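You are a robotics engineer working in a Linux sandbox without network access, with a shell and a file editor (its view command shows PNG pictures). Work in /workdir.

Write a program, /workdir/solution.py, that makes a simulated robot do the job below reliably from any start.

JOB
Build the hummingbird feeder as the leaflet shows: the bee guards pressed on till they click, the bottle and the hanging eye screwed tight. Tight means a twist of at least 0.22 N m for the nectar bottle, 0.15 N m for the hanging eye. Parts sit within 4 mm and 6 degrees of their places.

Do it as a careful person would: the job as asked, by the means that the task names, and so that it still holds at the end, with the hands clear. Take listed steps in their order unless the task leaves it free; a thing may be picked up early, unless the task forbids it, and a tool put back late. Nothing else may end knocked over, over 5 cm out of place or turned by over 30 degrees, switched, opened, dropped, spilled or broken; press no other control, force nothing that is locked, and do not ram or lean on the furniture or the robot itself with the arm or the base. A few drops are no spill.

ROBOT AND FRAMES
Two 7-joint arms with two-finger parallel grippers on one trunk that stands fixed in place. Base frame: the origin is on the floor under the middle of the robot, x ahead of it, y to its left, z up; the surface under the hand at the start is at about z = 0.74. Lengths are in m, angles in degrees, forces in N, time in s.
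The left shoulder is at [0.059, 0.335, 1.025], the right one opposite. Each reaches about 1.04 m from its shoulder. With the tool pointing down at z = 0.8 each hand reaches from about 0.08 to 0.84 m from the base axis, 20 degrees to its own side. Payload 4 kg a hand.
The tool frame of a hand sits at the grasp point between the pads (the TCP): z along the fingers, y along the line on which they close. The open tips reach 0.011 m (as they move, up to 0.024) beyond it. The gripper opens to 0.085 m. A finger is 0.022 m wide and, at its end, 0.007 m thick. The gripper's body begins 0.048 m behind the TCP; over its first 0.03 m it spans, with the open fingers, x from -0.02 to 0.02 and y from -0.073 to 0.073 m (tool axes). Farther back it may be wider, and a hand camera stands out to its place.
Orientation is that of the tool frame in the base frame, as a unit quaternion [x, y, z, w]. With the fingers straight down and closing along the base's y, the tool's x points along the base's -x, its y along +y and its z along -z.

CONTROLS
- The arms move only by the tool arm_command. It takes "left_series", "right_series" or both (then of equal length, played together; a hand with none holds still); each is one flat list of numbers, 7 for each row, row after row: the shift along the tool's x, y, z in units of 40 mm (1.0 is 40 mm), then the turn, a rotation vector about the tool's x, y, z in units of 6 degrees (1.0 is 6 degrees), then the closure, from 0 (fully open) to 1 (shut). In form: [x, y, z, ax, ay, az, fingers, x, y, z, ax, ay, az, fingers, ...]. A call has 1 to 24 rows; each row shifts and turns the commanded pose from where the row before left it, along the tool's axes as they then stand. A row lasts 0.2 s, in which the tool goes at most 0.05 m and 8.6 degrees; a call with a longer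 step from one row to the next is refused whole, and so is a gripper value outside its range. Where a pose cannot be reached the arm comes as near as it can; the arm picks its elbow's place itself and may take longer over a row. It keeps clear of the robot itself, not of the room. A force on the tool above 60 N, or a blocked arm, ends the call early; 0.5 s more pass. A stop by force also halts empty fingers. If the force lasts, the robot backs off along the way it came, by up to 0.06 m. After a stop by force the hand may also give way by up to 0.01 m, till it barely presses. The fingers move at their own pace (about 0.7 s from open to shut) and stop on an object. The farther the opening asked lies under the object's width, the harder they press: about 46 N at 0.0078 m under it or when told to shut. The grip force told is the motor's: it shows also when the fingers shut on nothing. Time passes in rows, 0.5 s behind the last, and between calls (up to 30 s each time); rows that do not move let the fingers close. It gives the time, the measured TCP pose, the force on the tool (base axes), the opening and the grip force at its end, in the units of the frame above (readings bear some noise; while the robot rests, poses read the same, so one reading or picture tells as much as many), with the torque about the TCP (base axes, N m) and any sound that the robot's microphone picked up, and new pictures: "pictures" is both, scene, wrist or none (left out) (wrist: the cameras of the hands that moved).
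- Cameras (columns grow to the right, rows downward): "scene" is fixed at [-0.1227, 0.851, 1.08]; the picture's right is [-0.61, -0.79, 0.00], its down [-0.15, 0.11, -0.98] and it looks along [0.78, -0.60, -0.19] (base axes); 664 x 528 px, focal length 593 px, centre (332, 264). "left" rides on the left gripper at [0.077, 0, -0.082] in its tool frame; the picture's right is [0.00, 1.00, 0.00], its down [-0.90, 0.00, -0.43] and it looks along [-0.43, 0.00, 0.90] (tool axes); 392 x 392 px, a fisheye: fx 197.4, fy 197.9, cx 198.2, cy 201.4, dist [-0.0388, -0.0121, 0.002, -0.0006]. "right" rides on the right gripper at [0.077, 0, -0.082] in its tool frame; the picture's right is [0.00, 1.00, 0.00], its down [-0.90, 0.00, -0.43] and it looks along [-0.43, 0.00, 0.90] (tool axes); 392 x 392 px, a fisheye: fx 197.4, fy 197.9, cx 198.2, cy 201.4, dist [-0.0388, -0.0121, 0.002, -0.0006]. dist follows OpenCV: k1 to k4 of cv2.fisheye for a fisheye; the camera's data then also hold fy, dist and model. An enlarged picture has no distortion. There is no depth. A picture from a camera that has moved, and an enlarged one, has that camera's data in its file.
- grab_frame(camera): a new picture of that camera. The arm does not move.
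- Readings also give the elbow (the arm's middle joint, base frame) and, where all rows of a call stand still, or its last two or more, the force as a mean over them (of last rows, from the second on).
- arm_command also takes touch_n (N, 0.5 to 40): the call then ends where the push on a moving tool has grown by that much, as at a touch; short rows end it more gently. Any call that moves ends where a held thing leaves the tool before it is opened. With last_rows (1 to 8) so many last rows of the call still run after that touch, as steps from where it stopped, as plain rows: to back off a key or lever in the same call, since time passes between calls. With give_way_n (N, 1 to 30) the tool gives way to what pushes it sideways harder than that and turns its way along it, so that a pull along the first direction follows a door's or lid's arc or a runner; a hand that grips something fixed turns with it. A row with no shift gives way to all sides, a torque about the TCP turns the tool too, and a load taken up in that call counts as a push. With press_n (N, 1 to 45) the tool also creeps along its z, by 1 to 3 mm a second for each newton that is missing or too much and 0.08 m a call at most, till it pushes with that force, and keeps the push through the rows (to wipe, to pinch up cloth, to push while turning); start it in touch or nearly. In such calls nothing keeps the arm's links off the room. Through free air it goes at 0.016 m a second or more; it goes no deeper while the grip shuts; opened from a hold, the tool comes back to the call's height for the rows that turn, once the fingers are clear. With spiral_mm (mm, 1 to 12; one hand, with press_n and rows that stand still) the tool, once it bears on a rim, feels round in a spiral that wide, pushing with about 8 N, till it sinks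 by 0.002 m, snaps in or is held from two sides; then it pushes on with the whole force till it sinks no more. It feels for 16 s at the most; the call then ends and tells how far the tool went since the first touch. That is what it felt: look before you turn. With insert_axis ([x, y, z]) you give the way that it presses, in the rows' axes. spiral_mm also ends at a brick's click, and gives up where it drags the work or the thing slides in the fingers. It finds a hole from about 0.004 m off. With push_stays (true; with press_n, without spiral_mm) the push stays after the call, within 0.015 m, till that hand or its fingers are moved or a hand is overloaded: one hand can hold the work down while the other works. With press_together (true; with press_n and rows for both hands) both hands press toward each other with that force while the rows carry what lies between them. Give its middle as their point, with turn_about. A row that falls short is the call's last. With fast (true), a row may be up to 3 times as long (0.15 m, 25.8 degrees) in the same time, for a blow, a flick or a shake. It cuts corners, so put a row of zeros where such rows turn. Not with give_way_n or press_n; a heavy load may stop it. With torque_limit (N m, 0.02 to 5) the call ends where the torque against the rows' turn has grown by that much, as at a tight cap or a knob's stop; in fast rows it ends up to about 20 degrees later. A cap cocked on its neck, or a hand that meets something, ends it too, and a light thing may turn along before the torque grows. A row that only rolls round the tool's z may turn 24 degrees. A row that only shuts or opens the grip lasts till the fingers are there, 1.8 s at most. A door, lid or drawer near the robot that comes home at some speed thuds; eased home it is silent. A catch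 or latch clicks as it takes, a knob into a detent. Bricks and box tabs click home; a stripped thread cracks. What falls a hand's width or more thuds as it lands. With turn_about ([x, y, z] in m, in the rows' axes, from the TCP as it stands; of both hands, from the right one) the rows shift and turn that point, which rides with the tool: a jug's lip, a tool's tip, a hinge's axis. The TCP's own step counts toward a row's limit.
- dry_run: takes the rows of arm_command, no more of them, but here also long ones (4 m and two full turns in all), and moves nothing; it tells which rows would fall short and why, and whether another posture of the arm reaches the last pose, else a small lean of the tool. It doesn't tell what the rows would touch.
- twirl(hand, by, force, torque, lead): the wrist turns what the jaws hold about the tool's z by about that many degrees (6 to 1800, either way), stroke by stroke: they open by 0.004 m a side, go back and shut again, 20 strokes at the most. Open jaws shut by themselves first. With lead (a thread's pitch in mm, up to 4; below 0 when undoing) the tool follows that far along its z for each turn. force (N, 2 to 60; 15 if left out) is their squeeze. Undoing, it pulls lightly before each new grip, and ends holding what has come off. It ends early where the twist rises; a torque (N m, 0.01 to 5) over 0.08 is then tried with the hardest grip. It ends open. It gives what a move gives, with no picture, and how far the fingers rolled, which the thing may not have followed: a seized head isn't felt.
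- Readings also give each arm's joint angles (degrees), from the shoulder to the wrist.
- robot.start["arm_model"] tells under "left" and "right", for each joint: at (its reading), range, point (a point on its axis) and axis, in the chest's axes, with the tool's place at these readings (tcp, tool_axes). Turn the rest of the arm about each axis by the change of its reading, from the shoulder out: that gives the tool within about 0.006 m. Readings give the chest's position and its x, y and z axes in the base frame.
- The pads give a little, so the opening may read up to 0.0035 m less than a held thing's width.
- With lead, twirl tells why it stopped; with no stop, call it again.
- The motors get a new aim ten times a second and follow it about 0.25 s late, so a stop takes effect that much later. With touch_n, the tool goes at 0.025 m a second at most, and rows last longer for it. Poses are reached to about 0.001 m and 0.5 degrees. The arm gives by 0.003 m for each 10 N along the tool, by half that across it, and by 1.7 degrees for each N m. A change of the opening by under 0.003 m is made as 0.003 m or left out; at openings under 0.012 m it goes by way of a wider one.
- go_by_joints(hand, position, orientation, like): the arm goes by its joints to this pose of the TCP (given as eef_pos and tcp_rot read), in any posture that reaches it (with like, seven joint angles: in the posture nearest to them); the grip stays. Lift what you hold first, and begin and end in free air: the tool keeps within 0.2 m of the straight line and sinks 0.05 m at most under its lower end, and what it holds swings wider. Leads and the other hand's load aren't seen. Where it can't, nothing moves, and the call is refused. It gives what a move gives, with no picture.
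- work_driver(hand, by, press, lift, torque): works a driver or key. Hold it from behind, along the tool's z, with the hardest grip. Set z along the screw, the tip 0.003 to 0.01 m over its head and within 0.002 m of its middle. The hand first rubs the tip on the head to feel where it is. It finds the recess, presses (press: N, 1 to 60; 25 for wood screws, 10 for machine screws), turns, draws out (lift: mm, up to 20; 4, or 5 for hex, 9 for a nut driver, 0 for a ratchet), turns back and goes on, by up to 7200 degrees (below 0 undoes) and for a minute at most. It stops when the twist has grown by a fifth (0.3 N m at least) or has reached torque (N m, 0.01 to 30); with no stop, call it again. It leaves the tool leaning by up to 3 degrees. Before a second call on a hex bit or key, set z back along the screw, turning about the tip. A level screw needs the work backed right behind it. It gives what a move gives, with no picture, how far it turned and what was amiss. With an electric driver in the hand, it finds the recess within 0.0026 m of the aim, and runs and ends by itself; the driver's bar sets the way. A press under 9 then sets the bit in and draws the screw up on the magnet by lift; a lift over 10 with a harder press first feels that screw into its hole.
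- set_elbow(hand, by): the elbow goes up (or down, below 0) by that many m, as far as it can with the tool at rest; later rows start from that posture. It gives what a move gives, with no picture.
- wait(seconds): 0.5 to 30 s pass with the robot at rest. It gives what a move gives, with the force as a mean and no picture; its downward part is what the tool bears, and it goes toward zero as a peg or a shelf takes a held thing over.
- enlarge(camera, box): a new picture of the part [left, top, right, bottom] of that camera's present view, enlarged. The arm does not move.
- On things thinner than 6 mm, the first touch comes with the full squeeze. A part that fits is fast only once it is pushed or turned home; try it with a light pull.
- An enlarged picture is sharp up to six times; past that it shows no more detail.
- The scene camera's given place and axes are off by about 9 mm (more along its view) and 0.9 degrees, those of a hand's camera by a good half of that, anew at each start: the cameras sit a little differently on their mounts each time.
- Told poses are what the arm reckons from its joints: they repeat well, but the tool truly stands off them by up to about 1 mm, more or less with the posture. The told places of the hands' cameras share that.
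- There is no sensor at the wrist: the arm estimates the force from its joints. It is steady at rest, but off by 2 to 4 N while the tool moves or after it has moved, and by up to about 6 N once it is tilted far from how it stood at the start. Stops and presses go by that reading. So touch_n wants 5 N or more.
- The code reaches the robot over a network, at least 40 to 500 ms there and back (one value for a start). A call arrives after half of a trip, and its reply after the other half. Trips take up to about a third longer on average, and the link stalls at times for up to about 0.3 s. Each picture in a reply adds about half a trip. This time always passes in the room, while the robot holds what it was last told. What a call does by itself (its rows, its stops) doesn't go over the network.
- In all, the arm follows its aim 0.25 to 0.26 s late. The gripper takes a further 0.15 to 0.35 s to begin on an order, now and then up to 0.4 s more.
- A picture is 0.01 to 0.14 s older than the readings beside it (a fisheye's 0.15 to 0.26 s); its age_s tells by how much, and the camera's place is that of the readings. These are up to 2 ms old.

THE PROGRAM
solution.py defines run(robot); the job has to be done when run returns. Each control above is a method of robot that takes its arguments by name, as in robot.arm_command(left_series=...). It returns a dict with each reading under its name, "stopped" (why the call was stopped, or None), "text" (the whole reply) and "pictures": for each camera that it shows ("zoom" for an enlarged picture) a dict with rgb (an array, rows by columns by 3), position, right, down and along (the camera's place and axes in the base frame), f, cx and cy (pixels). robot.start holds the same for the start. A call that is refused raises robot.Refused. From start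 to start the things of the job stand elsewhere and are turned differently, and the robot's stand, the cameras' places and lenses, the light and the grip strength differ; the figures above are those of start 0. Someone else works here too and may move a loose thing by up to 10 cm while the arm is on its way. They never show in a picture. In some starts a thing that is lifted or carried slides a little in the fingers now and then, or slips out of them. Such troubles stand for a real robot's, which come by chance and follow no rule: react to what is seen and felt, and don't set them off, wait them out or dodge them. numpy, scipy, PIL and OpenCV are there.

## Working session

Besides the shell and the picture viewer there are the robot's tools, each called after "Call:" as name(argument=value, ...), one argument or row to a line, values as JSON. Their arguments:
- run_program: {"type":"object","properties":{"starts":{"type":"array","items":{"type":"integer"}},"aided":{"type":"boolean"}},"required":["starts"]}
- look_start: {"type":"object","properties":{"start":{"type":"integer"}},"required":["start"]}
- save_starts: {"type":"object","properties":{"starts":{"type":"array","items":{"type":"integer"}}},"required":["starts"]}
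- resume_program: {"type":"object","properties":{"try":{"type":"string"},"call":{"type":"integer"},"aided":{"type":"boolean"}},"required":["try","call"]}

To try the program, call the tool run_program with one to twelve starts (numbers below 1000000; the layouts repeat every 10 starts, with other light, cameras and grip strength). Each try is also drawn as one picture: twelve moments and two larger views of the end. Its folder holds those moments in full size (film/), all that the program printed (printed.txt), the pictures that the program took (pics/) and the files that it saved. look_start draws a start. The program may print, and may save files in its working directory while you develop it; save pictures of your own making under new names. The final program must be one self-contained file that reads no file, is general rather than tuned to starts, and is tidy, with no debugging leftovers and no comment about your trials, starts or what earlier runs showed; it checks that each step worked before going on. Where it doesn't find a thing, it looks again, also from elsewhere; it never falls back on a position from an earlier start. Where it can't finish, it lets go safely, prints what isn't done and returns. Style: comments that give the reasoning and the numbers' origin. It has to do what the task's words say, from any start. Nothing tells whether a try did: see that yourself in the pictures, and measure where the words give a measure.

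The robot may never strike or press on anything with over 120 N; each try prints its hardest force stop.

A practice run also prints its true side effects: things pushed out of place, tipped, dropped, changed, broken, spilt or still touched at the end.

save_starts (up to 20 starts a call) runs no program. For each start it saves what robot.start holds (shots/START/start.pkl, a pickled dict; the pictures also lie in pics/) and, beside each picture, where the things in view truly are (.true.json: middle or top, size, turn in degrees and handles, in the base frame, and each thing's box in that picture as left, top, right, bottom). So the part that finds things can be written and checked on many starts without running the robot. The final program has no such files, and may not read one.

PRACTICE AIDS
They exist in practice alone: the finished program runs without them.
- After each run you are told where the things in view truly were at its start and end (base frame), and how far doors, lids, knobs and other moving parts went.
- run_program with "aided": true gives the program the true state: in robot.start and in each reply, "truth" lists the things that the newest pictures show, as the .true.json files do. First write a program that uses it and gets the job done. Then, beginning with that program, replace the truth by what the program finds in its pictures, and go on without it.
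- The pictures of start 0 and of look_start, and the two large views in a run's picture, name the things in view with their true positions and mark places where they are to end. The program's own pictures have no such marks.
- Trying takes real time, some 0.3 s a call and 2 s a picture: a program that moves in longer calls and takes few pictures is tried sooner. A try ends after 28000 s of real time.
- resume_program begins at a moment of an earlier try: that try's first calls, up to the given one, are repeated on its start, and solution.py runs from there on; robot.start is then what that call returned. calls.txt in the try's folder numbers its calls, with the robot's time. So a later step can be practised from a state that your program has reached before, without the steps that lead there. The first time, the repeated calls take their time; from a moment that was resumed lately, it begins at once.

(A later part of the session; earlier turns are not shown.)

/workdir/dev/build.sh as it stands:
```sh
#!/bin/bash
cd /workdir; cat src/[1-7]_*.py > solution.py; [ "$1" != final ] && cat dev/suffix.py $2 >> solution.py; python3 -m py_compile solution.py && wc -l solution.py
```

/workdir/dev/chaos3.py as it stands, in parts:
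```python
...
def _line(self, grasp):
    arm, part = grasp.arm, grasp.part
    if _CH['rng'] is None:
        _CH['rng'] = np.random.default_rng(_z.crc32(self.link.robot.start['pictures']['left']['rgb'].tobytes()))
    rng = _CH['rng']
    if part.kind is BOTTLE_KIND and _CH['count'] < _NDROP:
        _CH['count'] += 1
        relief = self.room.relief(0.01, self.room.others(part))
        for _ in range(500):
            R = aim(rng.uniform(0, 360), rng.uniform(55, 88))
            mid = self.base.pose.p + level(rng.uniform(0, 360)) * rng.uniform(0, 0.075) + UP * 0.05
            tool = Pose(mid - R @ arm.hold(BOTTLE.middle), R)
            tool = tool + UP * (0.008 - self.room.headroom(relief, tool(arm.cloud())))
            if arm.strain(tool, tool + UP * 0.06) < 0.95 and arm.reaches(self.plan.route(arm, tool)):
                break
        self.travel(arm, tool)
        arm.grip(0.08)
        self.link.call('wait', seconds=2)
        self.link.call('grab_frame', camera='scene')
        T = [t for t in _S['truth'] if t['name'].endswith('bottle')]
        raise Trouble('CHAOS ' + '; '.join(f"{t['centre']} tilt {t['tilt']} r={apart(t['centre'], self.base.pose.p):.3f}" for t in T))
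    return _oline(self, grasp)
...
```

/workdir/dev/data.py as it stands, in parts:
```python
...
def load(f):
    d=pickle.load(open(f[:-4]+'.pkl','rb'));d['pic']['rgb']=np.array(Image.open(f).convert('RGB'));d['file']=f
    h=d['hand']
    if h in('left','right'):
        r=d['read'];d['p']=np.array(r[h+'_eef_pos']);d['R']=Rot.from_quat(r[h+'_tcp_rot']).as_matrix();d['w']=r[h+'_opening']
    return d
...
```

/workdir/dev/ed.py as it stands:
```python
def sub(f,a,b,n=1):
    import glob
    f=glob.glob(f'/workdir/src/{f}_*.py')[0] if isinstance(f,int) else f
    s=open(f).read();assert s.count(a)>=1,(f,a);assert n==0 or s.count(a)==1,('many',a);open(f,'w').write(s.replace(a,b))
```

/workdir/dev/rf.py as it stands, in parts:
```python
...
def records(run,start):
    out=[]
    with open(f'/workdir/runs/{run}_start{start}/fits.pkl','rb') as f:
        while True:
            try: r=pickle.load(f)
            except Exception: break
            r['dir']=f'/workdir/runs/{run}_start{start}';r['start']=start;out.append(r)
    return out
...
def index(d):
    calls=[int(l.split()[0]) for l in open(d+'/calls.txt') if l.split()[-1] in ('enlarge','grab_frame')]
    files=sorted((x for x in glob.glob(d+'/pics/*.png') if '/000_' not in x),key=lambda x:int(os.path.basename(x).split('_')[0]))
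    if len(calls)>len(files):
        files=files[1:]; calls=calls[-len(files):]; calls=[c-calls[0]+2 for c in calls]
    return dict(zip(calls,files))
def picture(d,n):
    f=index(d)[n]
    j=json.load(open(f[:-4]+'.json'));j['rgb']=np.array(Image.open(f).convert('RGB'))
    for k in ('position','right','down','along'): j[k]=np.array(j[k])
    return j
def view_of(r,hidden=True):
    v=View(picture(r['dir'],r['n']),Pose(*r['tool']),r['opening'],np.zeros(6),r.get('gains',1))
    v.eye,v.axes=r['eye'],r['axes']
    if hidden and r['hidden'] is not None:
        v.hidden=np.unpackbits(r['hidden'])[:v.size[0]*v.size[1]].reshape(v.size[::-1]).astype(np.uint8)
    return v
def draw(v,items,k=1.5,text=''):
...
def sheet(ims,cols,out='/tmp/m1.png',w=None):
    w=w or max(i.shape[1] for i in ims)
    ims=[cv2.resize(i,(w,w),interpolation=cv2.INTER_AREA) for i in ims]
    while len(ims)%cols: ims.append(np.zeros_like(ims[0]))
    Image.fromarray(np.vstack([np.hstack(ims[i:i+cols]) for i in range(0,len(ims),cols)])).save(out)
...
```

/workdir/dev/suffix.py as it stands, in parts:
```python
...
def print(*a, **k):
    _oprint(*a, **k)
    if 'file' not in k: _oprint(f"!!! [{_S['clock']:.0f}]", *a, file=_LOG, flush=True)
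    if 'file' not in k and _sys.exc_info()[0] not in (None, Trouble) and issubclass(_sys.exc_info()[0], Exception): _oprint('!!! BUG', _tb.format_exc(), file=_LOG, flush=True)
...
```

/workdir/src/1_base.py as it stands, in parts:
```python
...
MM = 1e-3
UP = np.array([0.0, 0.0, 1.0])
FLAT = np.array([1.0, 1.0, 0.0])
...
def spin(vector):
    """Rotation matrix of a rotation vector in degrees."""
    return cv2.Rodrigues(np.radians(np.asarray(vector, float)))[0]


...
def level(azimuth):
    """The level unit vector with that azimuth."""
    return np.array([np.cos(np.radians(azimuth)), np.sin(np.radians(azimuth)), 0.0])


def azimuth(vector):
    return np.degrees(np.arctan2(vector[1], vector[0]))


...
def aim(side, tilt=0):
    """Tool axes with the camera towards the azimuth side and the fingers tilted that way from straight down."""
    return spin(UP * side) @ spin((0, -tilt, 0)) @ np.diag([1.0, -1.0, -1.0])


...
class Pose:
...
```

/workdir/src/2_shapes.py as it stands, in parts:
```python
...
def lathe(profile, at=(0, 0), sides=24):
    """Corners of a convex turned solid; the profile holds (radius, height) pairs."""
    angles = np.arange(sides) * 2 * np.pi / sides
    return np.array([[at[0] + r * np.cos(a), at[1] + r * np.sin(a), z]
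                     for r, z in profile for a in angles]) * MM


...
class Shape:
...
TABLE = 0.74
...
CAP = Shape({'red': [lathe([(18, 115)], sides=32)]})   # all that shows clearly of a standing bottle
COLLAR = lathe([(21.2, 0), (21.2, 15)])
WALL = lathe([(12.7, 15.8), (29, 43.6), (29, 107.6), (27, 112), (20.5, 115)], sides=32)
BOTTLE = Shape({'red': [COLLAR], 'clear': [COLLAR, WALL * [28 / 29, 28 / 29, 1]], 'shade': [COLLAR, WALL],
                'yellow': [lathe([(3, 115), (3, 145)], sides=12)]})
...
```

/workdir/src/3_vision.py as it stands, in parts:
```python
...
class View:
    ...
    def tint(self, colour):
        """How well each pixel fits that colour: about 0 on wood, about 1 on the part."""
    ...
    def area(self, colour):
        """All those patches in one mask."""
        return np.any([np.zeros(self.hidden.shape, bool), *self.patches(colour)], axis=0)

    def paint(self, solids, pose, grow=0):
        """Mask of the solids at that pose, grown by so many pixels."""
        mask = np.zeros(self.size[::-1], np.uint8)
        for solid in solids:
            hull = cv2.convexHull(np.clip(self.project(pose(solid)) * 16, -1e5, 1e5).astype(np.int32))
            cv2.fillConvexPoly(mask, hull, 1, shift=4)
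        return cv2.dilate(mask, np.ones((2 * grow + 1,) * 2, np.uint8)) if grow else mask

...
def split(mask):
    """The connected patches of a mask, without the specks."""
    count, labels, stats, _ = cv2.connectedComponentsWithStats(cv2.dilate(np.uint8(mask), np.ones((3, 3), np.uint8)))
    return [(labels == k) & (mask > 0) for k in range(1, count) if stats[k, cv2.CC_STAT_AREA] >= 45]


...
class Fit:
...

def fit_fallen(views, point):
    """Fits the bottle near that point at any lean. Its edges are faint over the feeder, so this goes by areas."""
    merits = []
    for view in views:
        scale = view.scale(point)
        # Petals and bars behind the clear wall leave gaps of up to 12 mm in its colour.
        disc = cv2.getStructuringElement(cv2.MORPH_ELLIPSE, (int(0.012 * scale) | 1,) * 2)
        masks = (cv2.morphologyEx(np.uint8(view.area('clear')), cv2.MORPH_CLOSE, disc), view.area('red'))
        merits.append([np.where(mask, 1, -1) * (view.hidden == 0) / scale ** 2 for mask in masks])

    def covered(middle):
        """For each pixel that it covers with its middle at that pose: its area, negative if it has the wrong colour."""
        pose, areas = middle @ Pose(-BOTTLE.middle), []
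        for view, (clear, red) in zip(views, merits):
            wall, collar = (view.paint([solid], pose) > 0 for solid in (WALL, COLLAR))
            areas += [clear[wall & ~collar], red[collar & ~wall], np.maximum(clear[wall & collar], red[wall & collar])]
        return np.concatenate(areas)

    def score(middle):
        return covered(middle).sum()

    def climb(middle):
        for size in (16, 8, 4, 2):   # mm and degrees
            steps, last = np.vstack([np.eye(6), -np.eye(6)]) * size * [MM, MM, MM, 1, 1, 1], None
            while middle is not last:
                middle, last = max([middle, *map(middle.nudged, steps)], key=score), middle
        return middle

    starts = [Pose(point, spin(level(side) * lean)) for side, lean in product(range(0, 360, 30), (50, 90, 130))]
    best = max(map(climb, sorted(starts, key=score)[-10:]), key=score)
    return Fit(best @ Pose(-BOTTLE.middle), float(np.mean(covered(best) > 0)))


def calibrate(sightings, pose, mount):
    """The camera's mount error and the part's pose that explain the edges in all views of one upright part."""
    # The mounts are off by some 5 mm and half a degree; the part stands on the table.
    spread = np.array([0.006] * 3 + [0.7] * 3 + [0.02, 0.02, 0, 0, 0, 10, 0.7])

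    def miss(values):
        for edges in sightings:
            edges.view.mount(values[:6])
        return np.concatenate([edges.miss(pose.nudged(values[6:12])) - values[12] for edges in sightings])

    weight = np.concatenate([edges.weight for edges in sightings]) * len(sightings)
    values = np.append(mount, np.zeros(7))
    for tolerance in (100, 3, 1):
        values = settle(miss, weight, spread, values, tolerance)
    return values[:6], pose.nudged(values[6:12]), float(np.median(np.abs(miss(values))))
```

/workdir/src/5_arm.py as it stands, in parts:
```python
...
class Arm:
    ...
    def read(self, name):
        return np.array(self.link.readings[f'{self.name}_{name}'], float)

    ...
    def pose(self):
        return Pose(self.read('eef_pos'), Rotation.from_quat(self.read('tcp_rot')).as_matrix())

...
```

```bash
cd /workdir; for s in 190 191 192 195; do echo == $s; grep -E "FALLEN|STRAY nectar|!!!|plan . nectar" runs/036_start$s/log.txt | cut -c1-150 | head -32; done
```

```text
== 190
   plan l nectar bottle at 582,194,769 style=(45, 0, 1) side=-86 cost=4.73 -> table 565,665,740
   plan l nectar bottle at 581,195,769 style=(45, 0, 1) side=-86 cost=4.33 -> table 565,665,740
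   plan l nectar bottle at 565,665,812 style=(0, 0, 0) side=120 cost=1.00 -> seat 705,258,776
   plan l nectar bottle at 565,665,812 style=(0, 0, 0) side=120 cost=0.60 -> seat 705,258,776
!!! [536] nectar bottle: CHAOS [0.703, 0.267, 0.819] tilt 90 r=0.009
   FALLEN s=0.89 views=[407, 410, 414]
   STRAY nectar bottle 704.0,267.6,815.0 lean=93 az=-158 floor=44 TRUE ([0.703, 0.267, 0.819], 90, 112.0)
   plan l nectar bottle at 704,268,815 style=(45, 0, 1) side=22 cost=2.15 -> table 655,515,740
   plan l nectar bottle at 656,515,812 style=(0, 0, 1) side=15 cost=1.18 -> seat 705,257,776
   plan l nectar bottle at 656,515,812 style=(0, 0, 1) side=15 cost=0.77 -> seat 705,257,776
!!! [618] nectar bottle: CHAOS [0.725, 0.273, 0.818] tilt 88 r=0.025
   FALLEN s=0.80 views=[458, 461, 465]
   STRAY nectar bottle 724.3,273.4,817.0 lean=90 az=-137 floor=48 TRUE ([0.725, 0.273, 0.818], 88, -47.0)
   plan l nectar bottle at 724,273,817 style=(45, 0, 1) side=43 cost=2.30 -> table 655,515,740
   plan l nectar bottle at 656,516,812 style=(0, 0, 0) side=90 cost=1.24 -> seat 705,257,776
   plan l nectar bottle at 655,516,812 style=(0, 0, 0) side=90 cost=0.82 -> seat 705,257,776
!!! [699] nectar bottle: CHAOS [0.742, 0.233, 0.817] tilt 54 r=0.044
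   FALLEN s=0.77 views=[509, 512, 516]
   STRAY nectar bottle 747.6,228.7,803.0 lean=132 az=-33 floor=13 TRUE ([0.742, 0.233, 0.817], 54, 60.0)
   plan l nectar bottle at 748,229,803 style=(0, 0, 1) side=147 cost=6.12 -> table 668,444,765
   plan l nectar bottle at 646,505,769 style=(0, 0, 0) side=-80 cost=1.94 -> table 655,515,740
   plan l nectar bottle at 646,505,769 style=(0, 0, 0) side=-80 cost=1.67 -> table 655,515,740
   plan l nectar bottle at 655,515,812 style=(0, 0, 1) side=85 cost=1.23 -> seat 708,257,776
   plan l nectar bottle at 656,515,812 style=(0, 0, 0) side=90 cost=0.82 -> seat 708,257,776
!!! [806] nectar bottle: CHAOS [0.686, 0.265, 0.819] tilt 89 r=0.024
   FALLEN s=0.86 views=[575, 578, 582]
   STRAY nectar bottle 686.8,264.7,817.0 lean=91 az=-158 floor=47 TRUE ([0.686, 0.265, 0.819], 89, -98.0)
   plan l nectar bottle at 687,265,817 style=(57, 0, 1) side=22 cost=1.88 -> table 655,515,740
   plan l nectar bottle at 655,513,812 style=(0, 0, 0) side=0 cost=1.23 -> seat 707,257,776
   plan l nectar bottle at 655,513,812 style=(0, 0, 0) side=0 cost=0.79 -> seat 707,257,776
!!! [891] STOP: bottle is on
!!! BUG Traceback (most recent call last):
== 191
!!! [71] perch ring: the fingers missed the gasket
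   plan r nectar bottle at 843,18,769 style=(45, 0, 0) side=63 cost=10.81 -> table 728,-126,769
   plan r nectar bottle at 842,13,769 style=(45, 0, 0) side=62 cost=10.37 -> table 728,-126,769
   plan l nectar bottle at 715,-55,769 style=(45, 0, 1) side=-80 cost=3.34 -> table 655,515,740
   plan l nectar bottle at 710,-53,769 style=(45, 0, 1) side=-79 cost=2.96 -> table 655,515,740
   plan l nectar bottle at 655,515,812 style=(0, 0, 1) side=115 cost=0.56 -> seat 632,235,776
   plan l nectar bottle at 655,516,812 style=(0, 0, 1) side=105 cost=0.17 -> seat 632,235,776
!!! [452] nectar bottle: CHAOS [0.637, 0.221, 0.819] tilt 89 r=0.015
   FALLEN s=0.71 views=[411, 414, 418]
   STRAY nectar bottle None TRUE False
   FALLEN s=0.75 views=[425, 428, 432]
   STRAY nectar bottle None TRUE False
!!! [529] nectar bottle: no nectar bottle is to be seen
!!! suppressed no nectar bottle is to be seen
   FALLEN s=0.74 views=[582, 585, 589]
   STRAY nectar bottle None TRUE False
   STRAY nectar bottle None TRUE False
!!! [646] nectar bottle: no nectar bottle is to be seen
   FALLEN s=0.72 views=[671, 674, 678]
   STRAY nectar bottle None TRUE False
   STRAY nectar bottle None TRUE False
!!! [712] nectar bottle: no nectar bottle is to be seen
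!!! [756] nectar bottle: no nectar bottle is to be seen
   FALLEN s=0.73 views=[829, 832, 836]
   STRAY nectar bottle None TRUE False
   STRAY nectar bottle None TRUE False
!!! [821] nectar bottle: no nectar bottle is to be seen
!!! suppressed no nectar bottle is to be seen
   FALLEN s=0.73 views=[998, 1001, 1005]
   STRAY nectar bottle None TRUE False
   STRAY nectar bottle None TRUE False
!!! [938] nectar bottle: no nectar bottle is to be seen
== 192
   plan l nectar bottle at 607,268,769 style=(45, 0, 1) side=-86 cost=4.51 -> table 625,425,740
   plan l nectar bottle at 608,266,769 style=(45, 0, 1) side=-86 cost=4.12 -> table 625,425,740
!!! [291] flower: it has slid in the fingers
   plan l nectar bottle at 625,425,812 style=(0, 0, 0) side=-80 cost=0.96 -> seat 703,264,776
   plan l nectar bottle at 626,424,812 style=(0, 0, 1) side=-75 cost=0.56 -> seat 703,264,776
!!! [496] nectar bottle: CHAOS [0.676, 0.276, 0.824] tilt 86 r=0.029
   FALLEN s=0.82 views=[399, 402, 406]
   STRAY nectar bottle 680.0,276.9,819.0 lean=88 az=-142 floor=49 TRUE ([0.676, 0.276, 0.824], 86, 70.0)
   plan l nectar bottle at 680,277,819 style=(35, 0, 1) side=38 cost=2.46 -> table 655,545,740
   plan l nectar bottle at 656,543,812 style=(0, 0, 1) side=45 cost=1.28 -> seat 704,264,776
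   plan l nectar bottle at 657,543,812 style=(0, 0, 1) side=45 cost=0.88 -> seat 704,264,776
!!! [578] nectar bottle: CHAOS [0.685, 0.276, 0.82] tilt 102 r=0.022
   FALLEN s=0.91 views=[451, 454, 458]
   STRAY nectar bottle 686.4,273.7,815.0 lean=106 az=34 floor=37 TRUE ([0.685, 0.276, 0.82], 102, 143.0)
   plan l nectar bottle at 686,274,815 style=(-15, 0, 0) side=34 cost=3.85 -> table 655,545,740
   plan l nectar bottle at 656,546,812 style=(0, 0, 1) side=15 cost=1.29 -> seat 703,264,776
   plan l nectar bottle at 657,546,812 style=(0, 0, 1) side=15 cost=0.88 -> seat 703,264,776
!!! [658] nectar bottle: CHAOS [0.708, 0.28, 0.82] tilt 84 r=0.017
   FALLEN s=0.79 views=[503, 506, 510]
   STRAY nectar bottle 710.9,281.4,809.0 lean=96 az=122 floor=37 TRUE ([0.707, 0.282, 0.819], 85, 38.0)
   plan l nectar bottle at 711,281,809 style=(45, 0, 1) side=-58 cost=2.63 -> table 655,515,740
!!! [709] nectar bottle: stopped in row 5 (left hand): the held thing left the tool; the commanded pose is now the measured one
   plan l nectar bottle at 660,603,769 style=(35, 0, 1) side=-41 cost=2.44 -> table 655,545,740
   plan l nectar bottle at 661,603,769 style=(45, 0, 1) side=-41 cost=1.74 -> table 655,545,740
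   plan l nectar bottle at 655,545,812 style=(0, 0, 1) side=-45 cost=1.31 -> seat 703,262,776
   plan l nectar bottle at 657,545,812 style=(0, 0, 1) side=-45 cost=0.94 -> seat 703,262,776
!!! [793] nectar bottle: CHAOS [0.724, 0.237, 0.818] tilt 88 r=0.032
   FALLEN s=0.76 views=[588, 591, 595]
   STRAY nectar bottle 724.9,237.2,817.0 lean=87 az=125 floor=47 TRUE ([0.724, 0.237, 0.818], 88, 36.0)
   plan l nectar bottle at 725,237,817 style=(35, 0, 1) side=-55 cost=2.38 -> table 655,515,740
   plan l nectar bottle at 655,511,812 style=(0, 0, 1) side=-75 cost=1.16 -> seat 703,262,776
   plan l nectar bottle at 655,510,812 style=(0, 0, 1) side=-75 cost=0.73 -> seat 703,262,776
== 195
   plan l nectar bottle at 694,93,769 style=(45, 0, 1) side=-33 cost=2.10 -> table 655,545,740
   plan l nectar bottle at 693,95,769 style=(45, 0, 1) side=-33 cost=1.70 -> table 655,545,740
   plan l nectar bottle at 655,545,812 style=(0, 0, 0) side=-80 cost=1.12 -> seat 694,276,776
   plan l nectar bottle at 656,545,812 style=(0, 0, 1) side=-75 cost=0.74 -> seat 694,276,776
!!! [403] nectar bottle: CHAOS [0.683, 0.251, 0.818] tilt 92 r=0.027
   FALLEN s=0.81 views=[380, 383, 387]
   STRAY nectar bottle 683.7,250.8,815.0 lean=98 az=-121 floor=41 TRUE ([0.683, 0.251, 0.818], 92, -141.0)
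   plan l nectar bottle at 684,251,815 style=(35, 0, 1) side=59 cost=2.51 -> table 655,545,740
   plan l nectar bottle at 659,542,812 style=(0, 0, 0) side=90 cost=1.21 -> seat 696,276,776
   plan l nectar bottle at 660,542,812 style=(0, 0, 0) side=90 cost=0.79 -> seat 696,276,776
!!! [476] nectar bottle: CHAOS [0.719, 0.28, 0.819] tilt 91 r=0.023
   FALLEN s=0.69 views=[432, 435, 439]
   STRAY nectar bottle None TRUE False
   FALLEN s=0.70 views=[446, 449, 453]
   STRAY nectar bottle None TRUE False
!!! [558] nectar bottle: no nectar bottle is to be seen
!!! suppressed no nectar bottle is to be seen
   FALLEN s=0.69 views=[609, 612, 616]
   STRAY nectar bottle None TRUE False
   STRAY nectar bottle None TRUE False
!!! [684] nectar bottle: no nectar bottle is to be seen
   FALLEN s=0.67 views=[698, 701, 705]
   STRAY nectar bottle None TRUE False
   STRAY nectar bottle None TRUE False
!!! [754] nectar bottle: no nectar bottle is to be seen
!!! [799] nectar bottle: no nectar bottle is to be seen
   FALLEN s=0.68 views=[856, 859, 863]
   STRAY nectar bottle None TRUE False
   STRAY nectar bottle None TRUE False
!!! [867] nectar bottle: no nectar bottle is to be seen
!!! suppressed no nectar bottle is to be seen
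   FALLEN s=0.69 views=[1019, 1022, 1026]
```

```bash
cd /workdir; cat > dev/t_fallen.py <<'EOF'
import sys,time
exec(open('/workdir/dev/rf.py').read().split("if __name__")[0])
def cases(pat='036'):
    out=[]
    for f in sorted(glob.glob(f'/workdir/runs/{pat}_start*/fallen_*.pkl'),key=lambda f:(os.path.dirname(f),int(f.split('fallen_')[1][:-4]))):
        r=pickle.load(open(f,'rb')); d=os.path.dirname(f)
        r['V']=[view_of(dict(v,dir=d)) for v in r['views']]
        T=[t for t in r['truth'] if 'bottle' in t['name']]
        r['T']=T[0] if T else None; r['name']=d[-3:]+':'+f.split('fallen_')[1][:-4]
        out.append(r)
    return out
if __name__=='__main__':
    C={c['name']:c for c in cases()}
    print(list(C))
    ims=[]
    for k in sys.argv[1:]:
        c=C[k]
        for v in c['V']:
            im=draw(v,[(BOTTLE,Pose(*c['pose']))],k=1,text=k); ims.append(im)
            im=v.picture['rgb'].copy(); m=v.area('clear'); im[m]=(im[m]*0.5+np.array([0,0,127])).astype(np.uint8); ims.append(im)
    sheet(ims,6,'/tmp/a.png',270)
EOF
python3 dev/t_fallen.py 190:516 191:418 192:510 195:439
```

```text
['190:414', '190:465', '190:516', '190:582', '191:418', '191:432', '191:589', '191:678', '191:836', '191:1005', '191:1094', '192:406', '192:458', '192:510', '192:595', '195:387', '195:439', '195:453', '195:616', '195:705', '195:863', '195:1026', '195:1115']
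```

View /tmp/a.png

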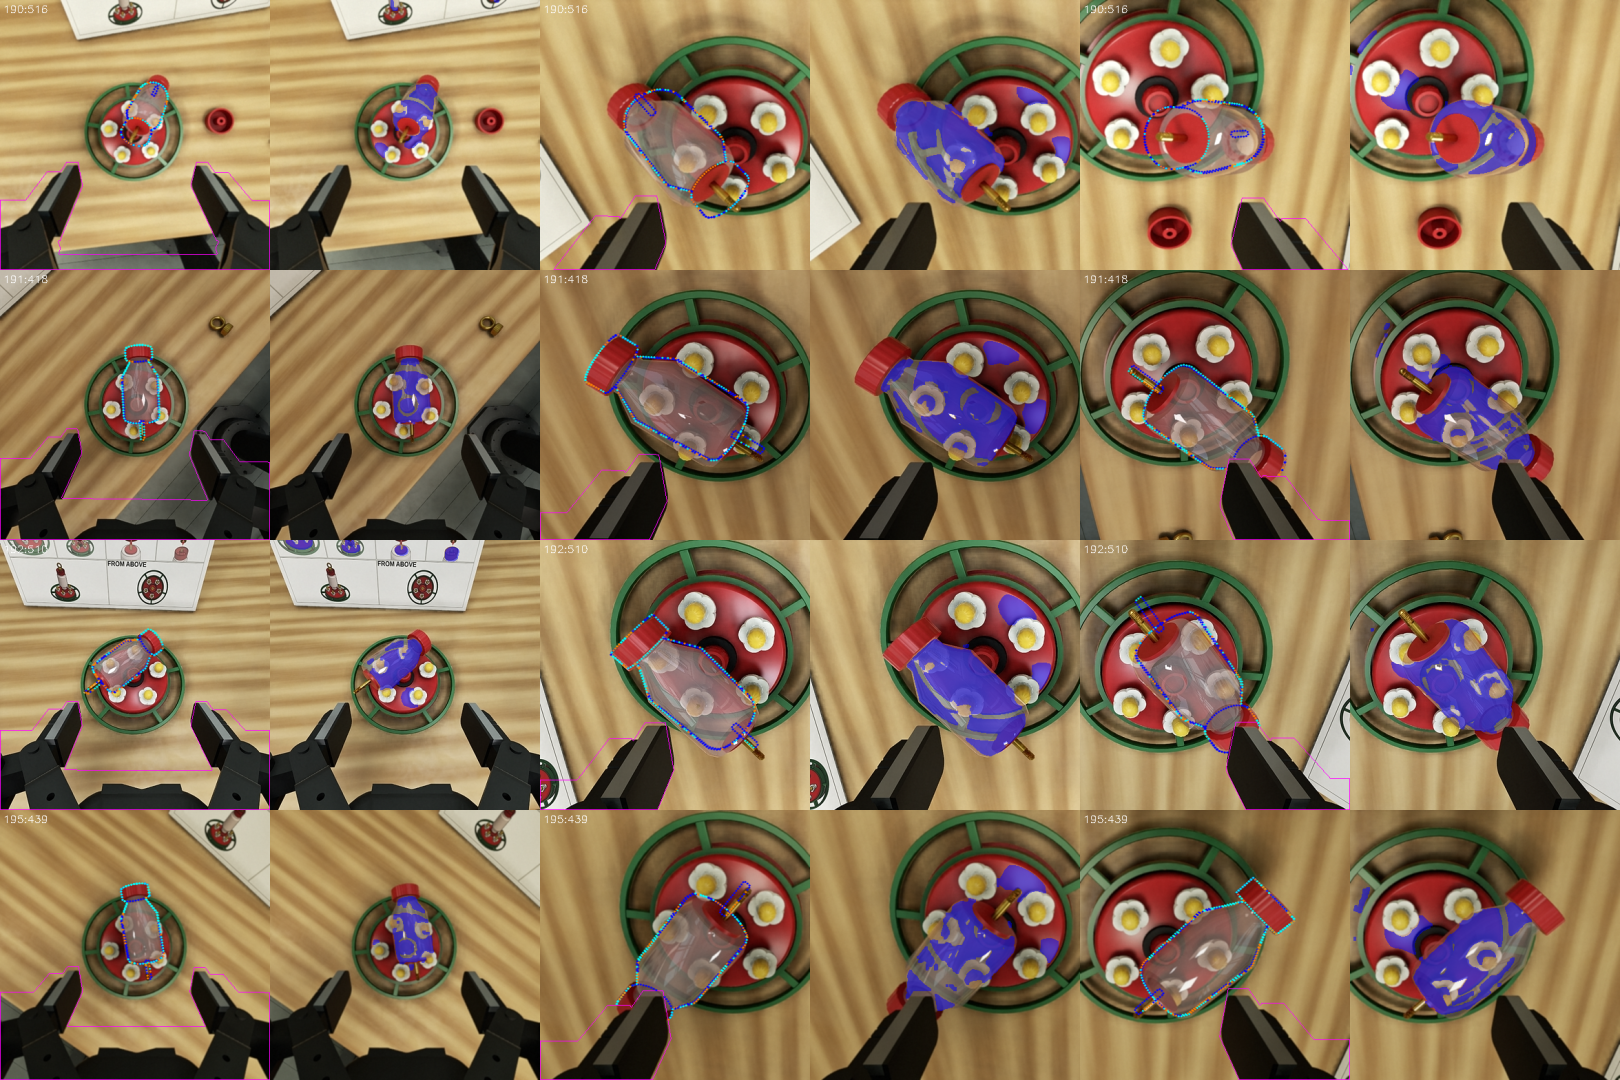

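```bash
cd /workdir/dev; cat > /tmp/e3.py <<'EOF'
from ed import sub
sub(3, '''        masks = (cv2.morphologyEx(np.uint8(view.area('clear')), cv2.MORPH_CLOSE, disc), view.area('red'))
        merits.append([np.where(mask, 1, -1) * (view.hidden == 0) / scale ** 2 for mask in masks])
''', '''        clear = cv2.morphologyEx(np.uint8(view.area('clear')), cv2.MORPH_CLOSE, disc)
        # The wall pales what lies behind it, so only a full colour tells that it is not there.
        bare = np.any([view.tint(colour) > 0.8 for colour in ('wood', 'red', 'green', 'white', 'yellow')], axis=0)
        red, brass = (np.where(view.area(colour), 1, -1) for colour in ('red', 'yellow'))
        merits.append(np.array([np.where(clear, 1, -1 * bare), red, red, 3 * brass]) * (view.hidden == 0) / scale ** 2)
''')
sub(3, '''        for view, (clear, red) in zip(views, merits):
            wall, collar = (view.paint([solid], pose) > 0 for solid in (WALL, COLLAR))
            areas += [clear[wall & ~collar], red[collar & ~wall], np.maximum(clear[wall & collar], red[wall & collar])]
''', '''        for view, merit in zip(views, merits):
            masks = np.array([view.paint([solid], pose) for solid in (WALL, COLLAR, *CAP.pieces, ROD)], bool)
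            inside = masks.any(axis=0)
            areas.append(np.where(masks[:, inside], merit[:, inside], -np.inf).max(axis=0))
''')
sub(2, '''BOTTLE = Shape({'red': [COLLAR], 'clear': [COLLAR, WALL * [28 / 29, 28 / 29, 1]], 'shade': [COLLAR, WALL],
                'yellow': [lathe([(3, 115), (3, 145)], sides=12)]})
''', '''ROD = lathe([(3, 115), (3, 145)], sides=12)
BOTTLE = Shape({'red': [COLLAR], 'clear': [COLLAR, WALL * [28 / 29, 28 / 29, 1]], 'shade': [COLLAR, WALL],
                'yellow': [ROD]})
''')
EOF
PYTHONPATH=. python3 /tmp/e3.py; cd ..; cat > /tmp/ev.py <<'EOF'
exec(open('/workdir/dev/t_fallen.py').read().rsplit("if __name__",1)[0])
import os
if os.environ.get('X'): exec(open(os.environ['X']).read())
E=[]
for c in cases(sys.argv[1] if len(sys.argv)>1 else '036'):
    t=time.time(); f=fit_fallen(c['V'],c['point']); T=c['T']
    e=[*((f.pose(BOTTLE.middle)-T['centre'])*1e3), f.pose.lean-T['tilt']]; E.append(e)
    print(c['name'],f'{time.time()-t:.1f}s s={f.support:.2f}',np.round(e,1),T['tilt'])
E=np.array(E);print('mean',E.mean(0).round(1),'rms',np.sqrt((E**2).mean(0)).round(1),'max',abs(E).max(0).round(1))
EOF
export OMP_NUM_THREADS=1 OPENBLAS_NUM_THREADS=1; python3 /tmp/ev.py
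```

```text
190:414 8.6s s=0.89 [ 1.  -1.4  0.  -1.6] 90
190:465 7.0s s=0.82 [-0.7  0.4  1.   1.2] 88
190:516 6.1s s=0.87 [ 1.6 -0.3 -2.  -1.3] 54
190:582 9.1s s=0.88 [ 0.8 -0.3 -2.   1.7] 89
191:418 7.9s s=0.75 [ 1.   1.5 -2.  -1.3] 89
191:432 12.2s s=0.77 [0.2 1.2 0.  0.3] 89
191:589 8.3s s=0.77 [ 0.8  1.5 -2.  -0.2] 89
191:678 8.3s s=0.74 [-1.   1.5  0.  -0.4] 89
191:836 10.4s s=0.76 [-0.9  2.7 -2.  -0.5] 89
191:1005 8.9s s=0.74 [-1.2  1.7  0.  -0.5] 89
191:1094 7.7s s=0.74 [-0.6  1.7 -2.  -1.4] 89
192:406 8.9s s=0.85 [ 4.   0.9 -3.  -2.4] 86
192:458 8.9s s=0.89 [ 1.4 -0.3 -1.   0.8] 102
192:510 7.4s s=0.77 [  7.9  -0.6 -18.   35.6] 85
192:595 11.1s s=0.79 [ 0.9  0.2 -1.  -0.8] 88
195:387 9.1s s=0.82 [ 0.7  1.8 -1.   1.7] 92
195:439 9.6s s=0.72 [-0.6 -0.2  0.  -0.7] 91
195:453 8.2s s=0.71 [ 0.7  0.5  0.  -1. ] 91
195:616 6.7s s=0.70 [ 1.   0.7  0.  -0.9] 91
195:705 7.1s s=0.70 [-0.6  0.5  0.  -2.4] 91
195:863 7.4s s=0.70 [ 0.7 -0.5  0.  -1. ] 91
195:1026 7.3s s=0.71 [ 1.2  0.6 -2.  -0.7] 91
195:1115 8.8s s=0.71 [ 0.9 -0.1  0.  -1. ] 91
mean [ 0.8  0.6 -1.6  1. ] rms [2.1 1.1 4.  7.5] max [ 7.9  2.7 18.  35.6]
```

```bash
cd /workdir; cat > /tmp/ev2.py <<'EOF'
exec(open('/workdir/dev/t_fallen.py').read().rsplit("if __name__",1)[0])
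s=open('/workdir/src/3_vision.py').read(); s=s[s.index('def fit_fallen'):s.index('def calibrate')]
s=s.replace("    best = max(map(climb, sorted(starts, key=score)[-10:]), key=score)\n","""    ends=list(map(climb, sorted(starts, key=score)[-10:]+[Pose(np.array(T['centre']),spin(UP*AZ)@spin((0,T['tilt'],0)))]))
    for e in ends: print(round(score(e)*1e6),(e.p*1e3).round(),round(e.lean),round(azimuth(e.axis)))
    best=max(ends,key=score)
""")
exec(s)
c={c['name']:c for c in cases()}['192:510'];T=c['T'];AZ=122
f=fit_fallen(c['V'],c['point'])
sheet([draw(v,[(BOTTLE,f.pose)]) for v in c['V']],3,'/tmp/a.png',500)
EOF
export OMP_NUM_THREADS=1 OPENBLAS_NUM_THREADS=1; python3 /tmp/ev2.py
```

```text
11110 [709. 269. 803.] 11 -16
10639 [717. 269. 805.] 106 -54
12016 [709. 269. 827.] 55 145
10900 [717. 271. 787.] 143 121
10893 [713. 273. 815.] 116 -41
9614 [723. 269. 787.] 129 10
11694 [713. 269. 819.] 54 145
9558 [725. 269. 783.] 129 11
11586 [713. 271. 819.] 50 149
12121 [715. 281. 801.] 121 109
16044 [707. 280. 819.] 84 126
```

```bash
cd /workdir/dev; cat > /tmp/e4.py <<'EOF'
from ed import sub
sub(3, '''        merits.append(np.array([np.where(clear, 1, -1 * bare), red, red, 3 * brass]) * (view.hidden == 0) / scale ** 2)
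''', '''        merit = np.array([np.where(clear, 1, -1 * bare), red, red, 3 * brass]) * (view.hidden == 0) / scale ** 2
        merits.append(merit[:, ::2, ::2].reshape(4, -1))
''')
sub(3, '''            masks = np.array([view.paint([solid], pose) for solid in (WALL, COLLAR, *CAP.pieces, ROD)], bool)
            inside = masks.any(axis=0)
''', '''            masks = np.array([view.paint([solid], pose)[::2, ::2].ravel() for solid in (WALL, COLLAR, TOP, ROD)])
            inside = np.flatnonzero(masks.any(axis=0))
''')
sub(3, '''    starts = [Pose(point, spin(level(side) * lean)) for side, lean in product(range(0, 360, 30), (50, 90, 130))]
    best = max(map(climb, sorted(starts, key=score)[-10:]), key=score)
''', '''    starts = [Pose(point + UP * rise, spin(level(side) * lean))
              for rise, side, lean in product((-0.02, 0, 0.02), range(0, 360, 20), (50, 90, 130))]
    best = max(map(climb, sorted(starts, key=score)[-16:]), key=score)
''')
sub(2, '''CAP = Shape({'red': [lathe([(18, 115)], sides=32)]})   # all that shows clearly of a standing bottle
''', '')
sub(2, '''ROD = lathe([(3, 115), (3, 145)], sides=12)
''', '''TOP, ROD = lathe([(18, 115)], sides=32), lathe([(3, 115), (3, 145)], sides=12)
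CAP = Shape({'red': [TOP]})   # all that shows clearly of a standing bottle
''')
sub(7, '''        if found.support < 0.75:
''', '''        if found.support < 0.55:   # a third of it may lie over things that hide its colour
''')
EOF
PYTHONPATH=. python3 /tmp/e4.py; cd ..; grep -n "\bTOP\b\|\bROD\b" src/*; export OMP_NUM_THREADS=1 OPENBLAS_NUM_THREADS=1; python3 /tmp/ev.py
```

```text
src/2_shapes.py:96:TOP, ROD = lathe([(18, 115)], sides=32), lathe([(3, 115), (3, 145)], sides=12)
src/2_shapes.py:97:CAP = Shape({'red': [TOP]})   # all that shows clearly of a standing bottle
src/2_shapes.py:99:                'yellow': [ROD]})
src/3_vision.py:348:            masks = np.array([view.paint([solid], pose)[::2, ::2].ravel() for solid in (WALL, COLLAR, TOP, ROD)])
190:414 4.6s s=0.90 [ 1.   0.6 -2.   0.7] 90
190:465 3.8s s=0.82 [-0.7  0.4  1.   0.7] 88
190:516 3.3s s=0.87 [ 1.6 -2.3 -2.  -0.6] 54
190:582 4.2s s=0.88 [ 0.8 -0.3  0.   0.1] 89
191:418 3.8s s=0.75 [ 1.   1.5 -2.  -2.1] 89
191:432 5.9s s=0.77 [ 0.2  1.2  0.  -0.5] 89
191:589 3.8s s=0.77 [ 0.8  1.5 -2.  -0.3] 89
191:678 3.5s s=0.73 [-1.   1.5  0.  -0.2] 89
191:836 4.0s s=0.76 [-0.9  2.7 -2.  -0.1] 89
191:1005 4.0s s=0.75 [ 0.8  1.7 -2.  -2.1] 89
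191:1094 3.5s s=0.75 [ 1.4  1.7 -4.  -2.5] 89
192:406 3.6s s=0.85 [ 4.   0.9 -3.  -2.4] 86
192:458 4.0s s=0.89 [ 1.4 -0.3 -1.   1.5] 102
192:510 3.6s s=0.84 [ 1.9 -2.6 -2.  -1.7] 85
192:595 4.1s s=0.79 [ 0.9  0.2 -1.   0. ] 88
195:387 3.7s s=0.82 [ 0.7  1.8 -1.   1.6] 92
195:439 3.8s s=0.72 [-0.6 -0.2  0.  -0.8] 91
195:453 3.6s s=0.71 [ 0.7  0.5  0.  -1.3] 91
195:616 3.4s s=0.71 [ 1.   0.7 -2.  -2.5] 91
195:705 3.1s s=0.70 [ 1.4  0.5  0.  -2.1] 91
195:863 3.3s s=0.70 [ 0.7 -0.5  0.  -1.7] 91
195:1026 3.5s s=0.71 [ 1.2  0.6  0.  -1.5] 91
195:1115 3.2s s=0.72 [ 0.9 -0.1  0.  -2. ] 91
mean [ 0.8  0.5 -1.1 -0.9] rms [1.3 1.3 1.6 1.5] max [4.  2.7 4.  2.5]
```

```bash
cd /workdir; python3 - <<'EOF'
s=open('src/3_vision.py').read()
a=s.index('def fit_fallen'); b=s.index('def calibrate')
new='''def fit_fallen(views, point):
    """Fits the bottle near that point at any lean. Its edges are faint over the feeder, so this goes by areas."""
    merits = []   # for every other pixel of each view: what wall, collar, top and rod gain by covering it
    for view in views:
        scale = view.scale(point)
        # Petals and bars behind the clear wall leave gaps of up to 12 mm in its colour.
        disc = cv2.getStructuringElement(cv2.MORPH_ELLIPSE, (int(0.012 * scale) | 1,) * 2)
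        clear = cv2.morphologyEx(np.uint8(view.area('clear')), cv2.MORPH_CLOSE, disc)
        # The wall pales what lies behind it, so only a full colour tells that it is not there.
        bare = np.any([view.tint(colour) > 0.8 for colour in ('wood', 'red', 'green', 'white', 'yellow')], axis=0)
        red, brass = (np.where(view.area(colour), 1, -1) for colour in ('red', 'yellow'))
        merit = np.array([np.where(clear, 1, -1 * bare), red, red, 3 * brass]) * (view.hidden == 0) / scale ** 2
        merits.append(merit[:, ::2, ::2].reshape(4, -1))

    def score(middle):
        pose, total = middle @ Pose(-BOTTLE.middle), 0
        for view, merit in zip(views, merits):
            masks = np.array([view.paint([solid], pose)[::2, ::2].ravel() for solid in (WALL, COLLAR, TOP, ROD)])
            inside = np.flatnonzero(masks.any(axis=0))
            total += np.where(masks[:, inside], merit[:, inside], -np.inf).max(axis=0).sum()
        return total

    def climb(middle):
        for size in (16, 8, 4, 2):   # mm and degrees
            steps, last = np.vstack([np.eye(6), -np.eye(6)]) * size * [MM, MM, MM, 1, 1, 1], None
            while middle is not last:
                middle, last = max([middle, *map(middle.nudged, steps)], key=score), middle
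        return middle

    starts = [Pose(point + UP * rise, spin(level(side) * lean))
              for rise, side, lean in product((-0.02, 0, 0.02), range(0, 360, 20), (50, 90, 130))]
    starts = sorted(starts, key=score)[-16:] + [Pose(point + UP * 0.05)]   # the last one stands on the feeder's neck
    pose = max(map(climb, starts), key=score) @ Pose(-BOTTLE.middle)
    return Fit(pose, np.mean([view.area('clear')[view.paint([WALL], pose) > view.hidden].mean() for view in views]))


'''
open('src/3_vision.py','w').write(s[:a]+new+s[b:])
EOF
export OMP_NUM_THREADS=1 OPENBLAS_NUM_THREADS=1; python3 /tmp/ev.py | cut -c1-24 | tr '\n' ';'; cat > /tmp/ev3.py <<'EOF'
exec(open('/workdir/dev/t_fallen.py').read().rsplit("if __name__",1)[0])
rng=np.random.default_rng(0)
for run,starts in (('036',(190,191,192,195)),('032',(160,163,166,168,169))):
  for st in starts:
    R=[r for r in records(run,st) if r['shape']=='RING' and 'fit_guard' in r['chain'] and 'locate' in r['chain']]
    for k in range(2):
        rs=[R[i] for i in rng.choice(len(R),3,replace=False)]
        V=[view_of(r) for r in rs]
        f=fit_fallen(V,Pose(*rs[0]['pose']).p*FLAT+UP*(TABLE+0.055)+rng.normal(0,0.02,3)*FLAT)
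        print(st,round(f.support,2),round(f.pose.lean),end='; ')
EOF
python3 /tmp/ev3.py
```

```text
190:414 4.3s s=0.78 [ 1.;190:465 3.6s s=0.70 [-0.;190:516 3.1s s=0.56 [ 1.;190:582 3.8s s=0.75 [ 0.;191:418 3.7s s=0.56 [ 1.;191:432 5.9s s=0.58 [ 0.;191:589 3.8s s=0.55 [ 0.;191:678 3.6s s=0.52 [-1.;191:836 3.8s s=0.58 [-0.;191:1005 3.8s s=0.55 [ 0;191:1094 3.6s s=0.55 [ 1;192:406 3.6s s=0.76 [ 4.;192:458 4.0s s=0.74 [ 1.;192:510 3.7s s=0.70 [ 1.;192:595 4.0s s=0.69 [ 0.;195:387 3.5s s=0.65 [ 0.;195:439 3.5s s=0.57 [-0.;195:453 3.6s s=0.57 [ 0.;195:616 3.2s s=0.57 [ 1.;195:705 3.2s s=0.56 [ 1.;195:863 3.1s s=0.57 [ 0.;195:1026 3.4s s=0.57 [ 1;195:1115 3.1s s=0.57 [ 0;mean [ 0.8  0.5 -1.1 -0.;190 0.17 164; 190 0.16 163; 191 0.08 170; 191 0.05 162; 192 0.06 175; 192 0.15 169; 195 0.07 163; 195 0.18 175; 160 0.17 178; 160 0.15 173; 163 0.2 167; 163 0.13 161; 166 0.1 158; 166 0.12 162; 168 0.17 172; 168 0.1 168; 169 0.11 165; 169 0.12 166; 
```

```bash
cd /workdir/dev; cat > /tmp/e5.py <<'EOF'
from ed import sub
sub(7, '''        if found.support < 0.55:   # a third of it may lie over things that hide its colour
''', '''        if found.support < 0.35:   # over the feeder half of the wall shows its colour; gloss alone fills a fifth
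''')
EOF
PYTHONPATH=. python3 /tmp/e5.py; cd ..; sed -i 's/rng.uniform(55, 88))/rng.uniform(40, 88) if rng.random() < 0.6 else rng.uniform(0, 10))/; s/rng.uniform(0, 0.075)/rng.uniform(0.03, 0.12)/' dev/chaos3.py; python3 - <<'EOF'
s=open('/workdir/dev/chaos3.py').read()
s=s.replace("        for _ in range(500):\n            R = aim(rng.uniform(0, 360), rng.uniform(40, 88) if rng.random() < 0.6 else rng.uniform(0, 10))","        flat = rng.random() < 0.6\n        for _ in range(500):\n            R = aim(rng.uniform(0, 360), rng.uniform(40, 88) if flat else rng.uniform(0, 10))")
s=s.replace("rng.uniform(0.03, 0.12)","(rng.uniform(0.05, 0.12) if flat else rng.uniform(0, 0.1))")
open('/workdir/dev/chaos3.py','w').write(s)
EOF
dev/build.sh x dev/chaos3.py; grep -n "flat" dev/chaos3.py
```

```text
2563 solution.py
15:        flat = rng.random() < 0.6
17:            R = aim(rng.uniform(0, 360), rng.uniform(40, 88) if flat else rng.uniform(0, 10))
18:            mid = self.base.pose.p + level(rng.uniform(0, 360)) * (rng.uniform(0.05, 0.12) if flat else rng.uniform(0, 0.1)) + UP * 0.05
```

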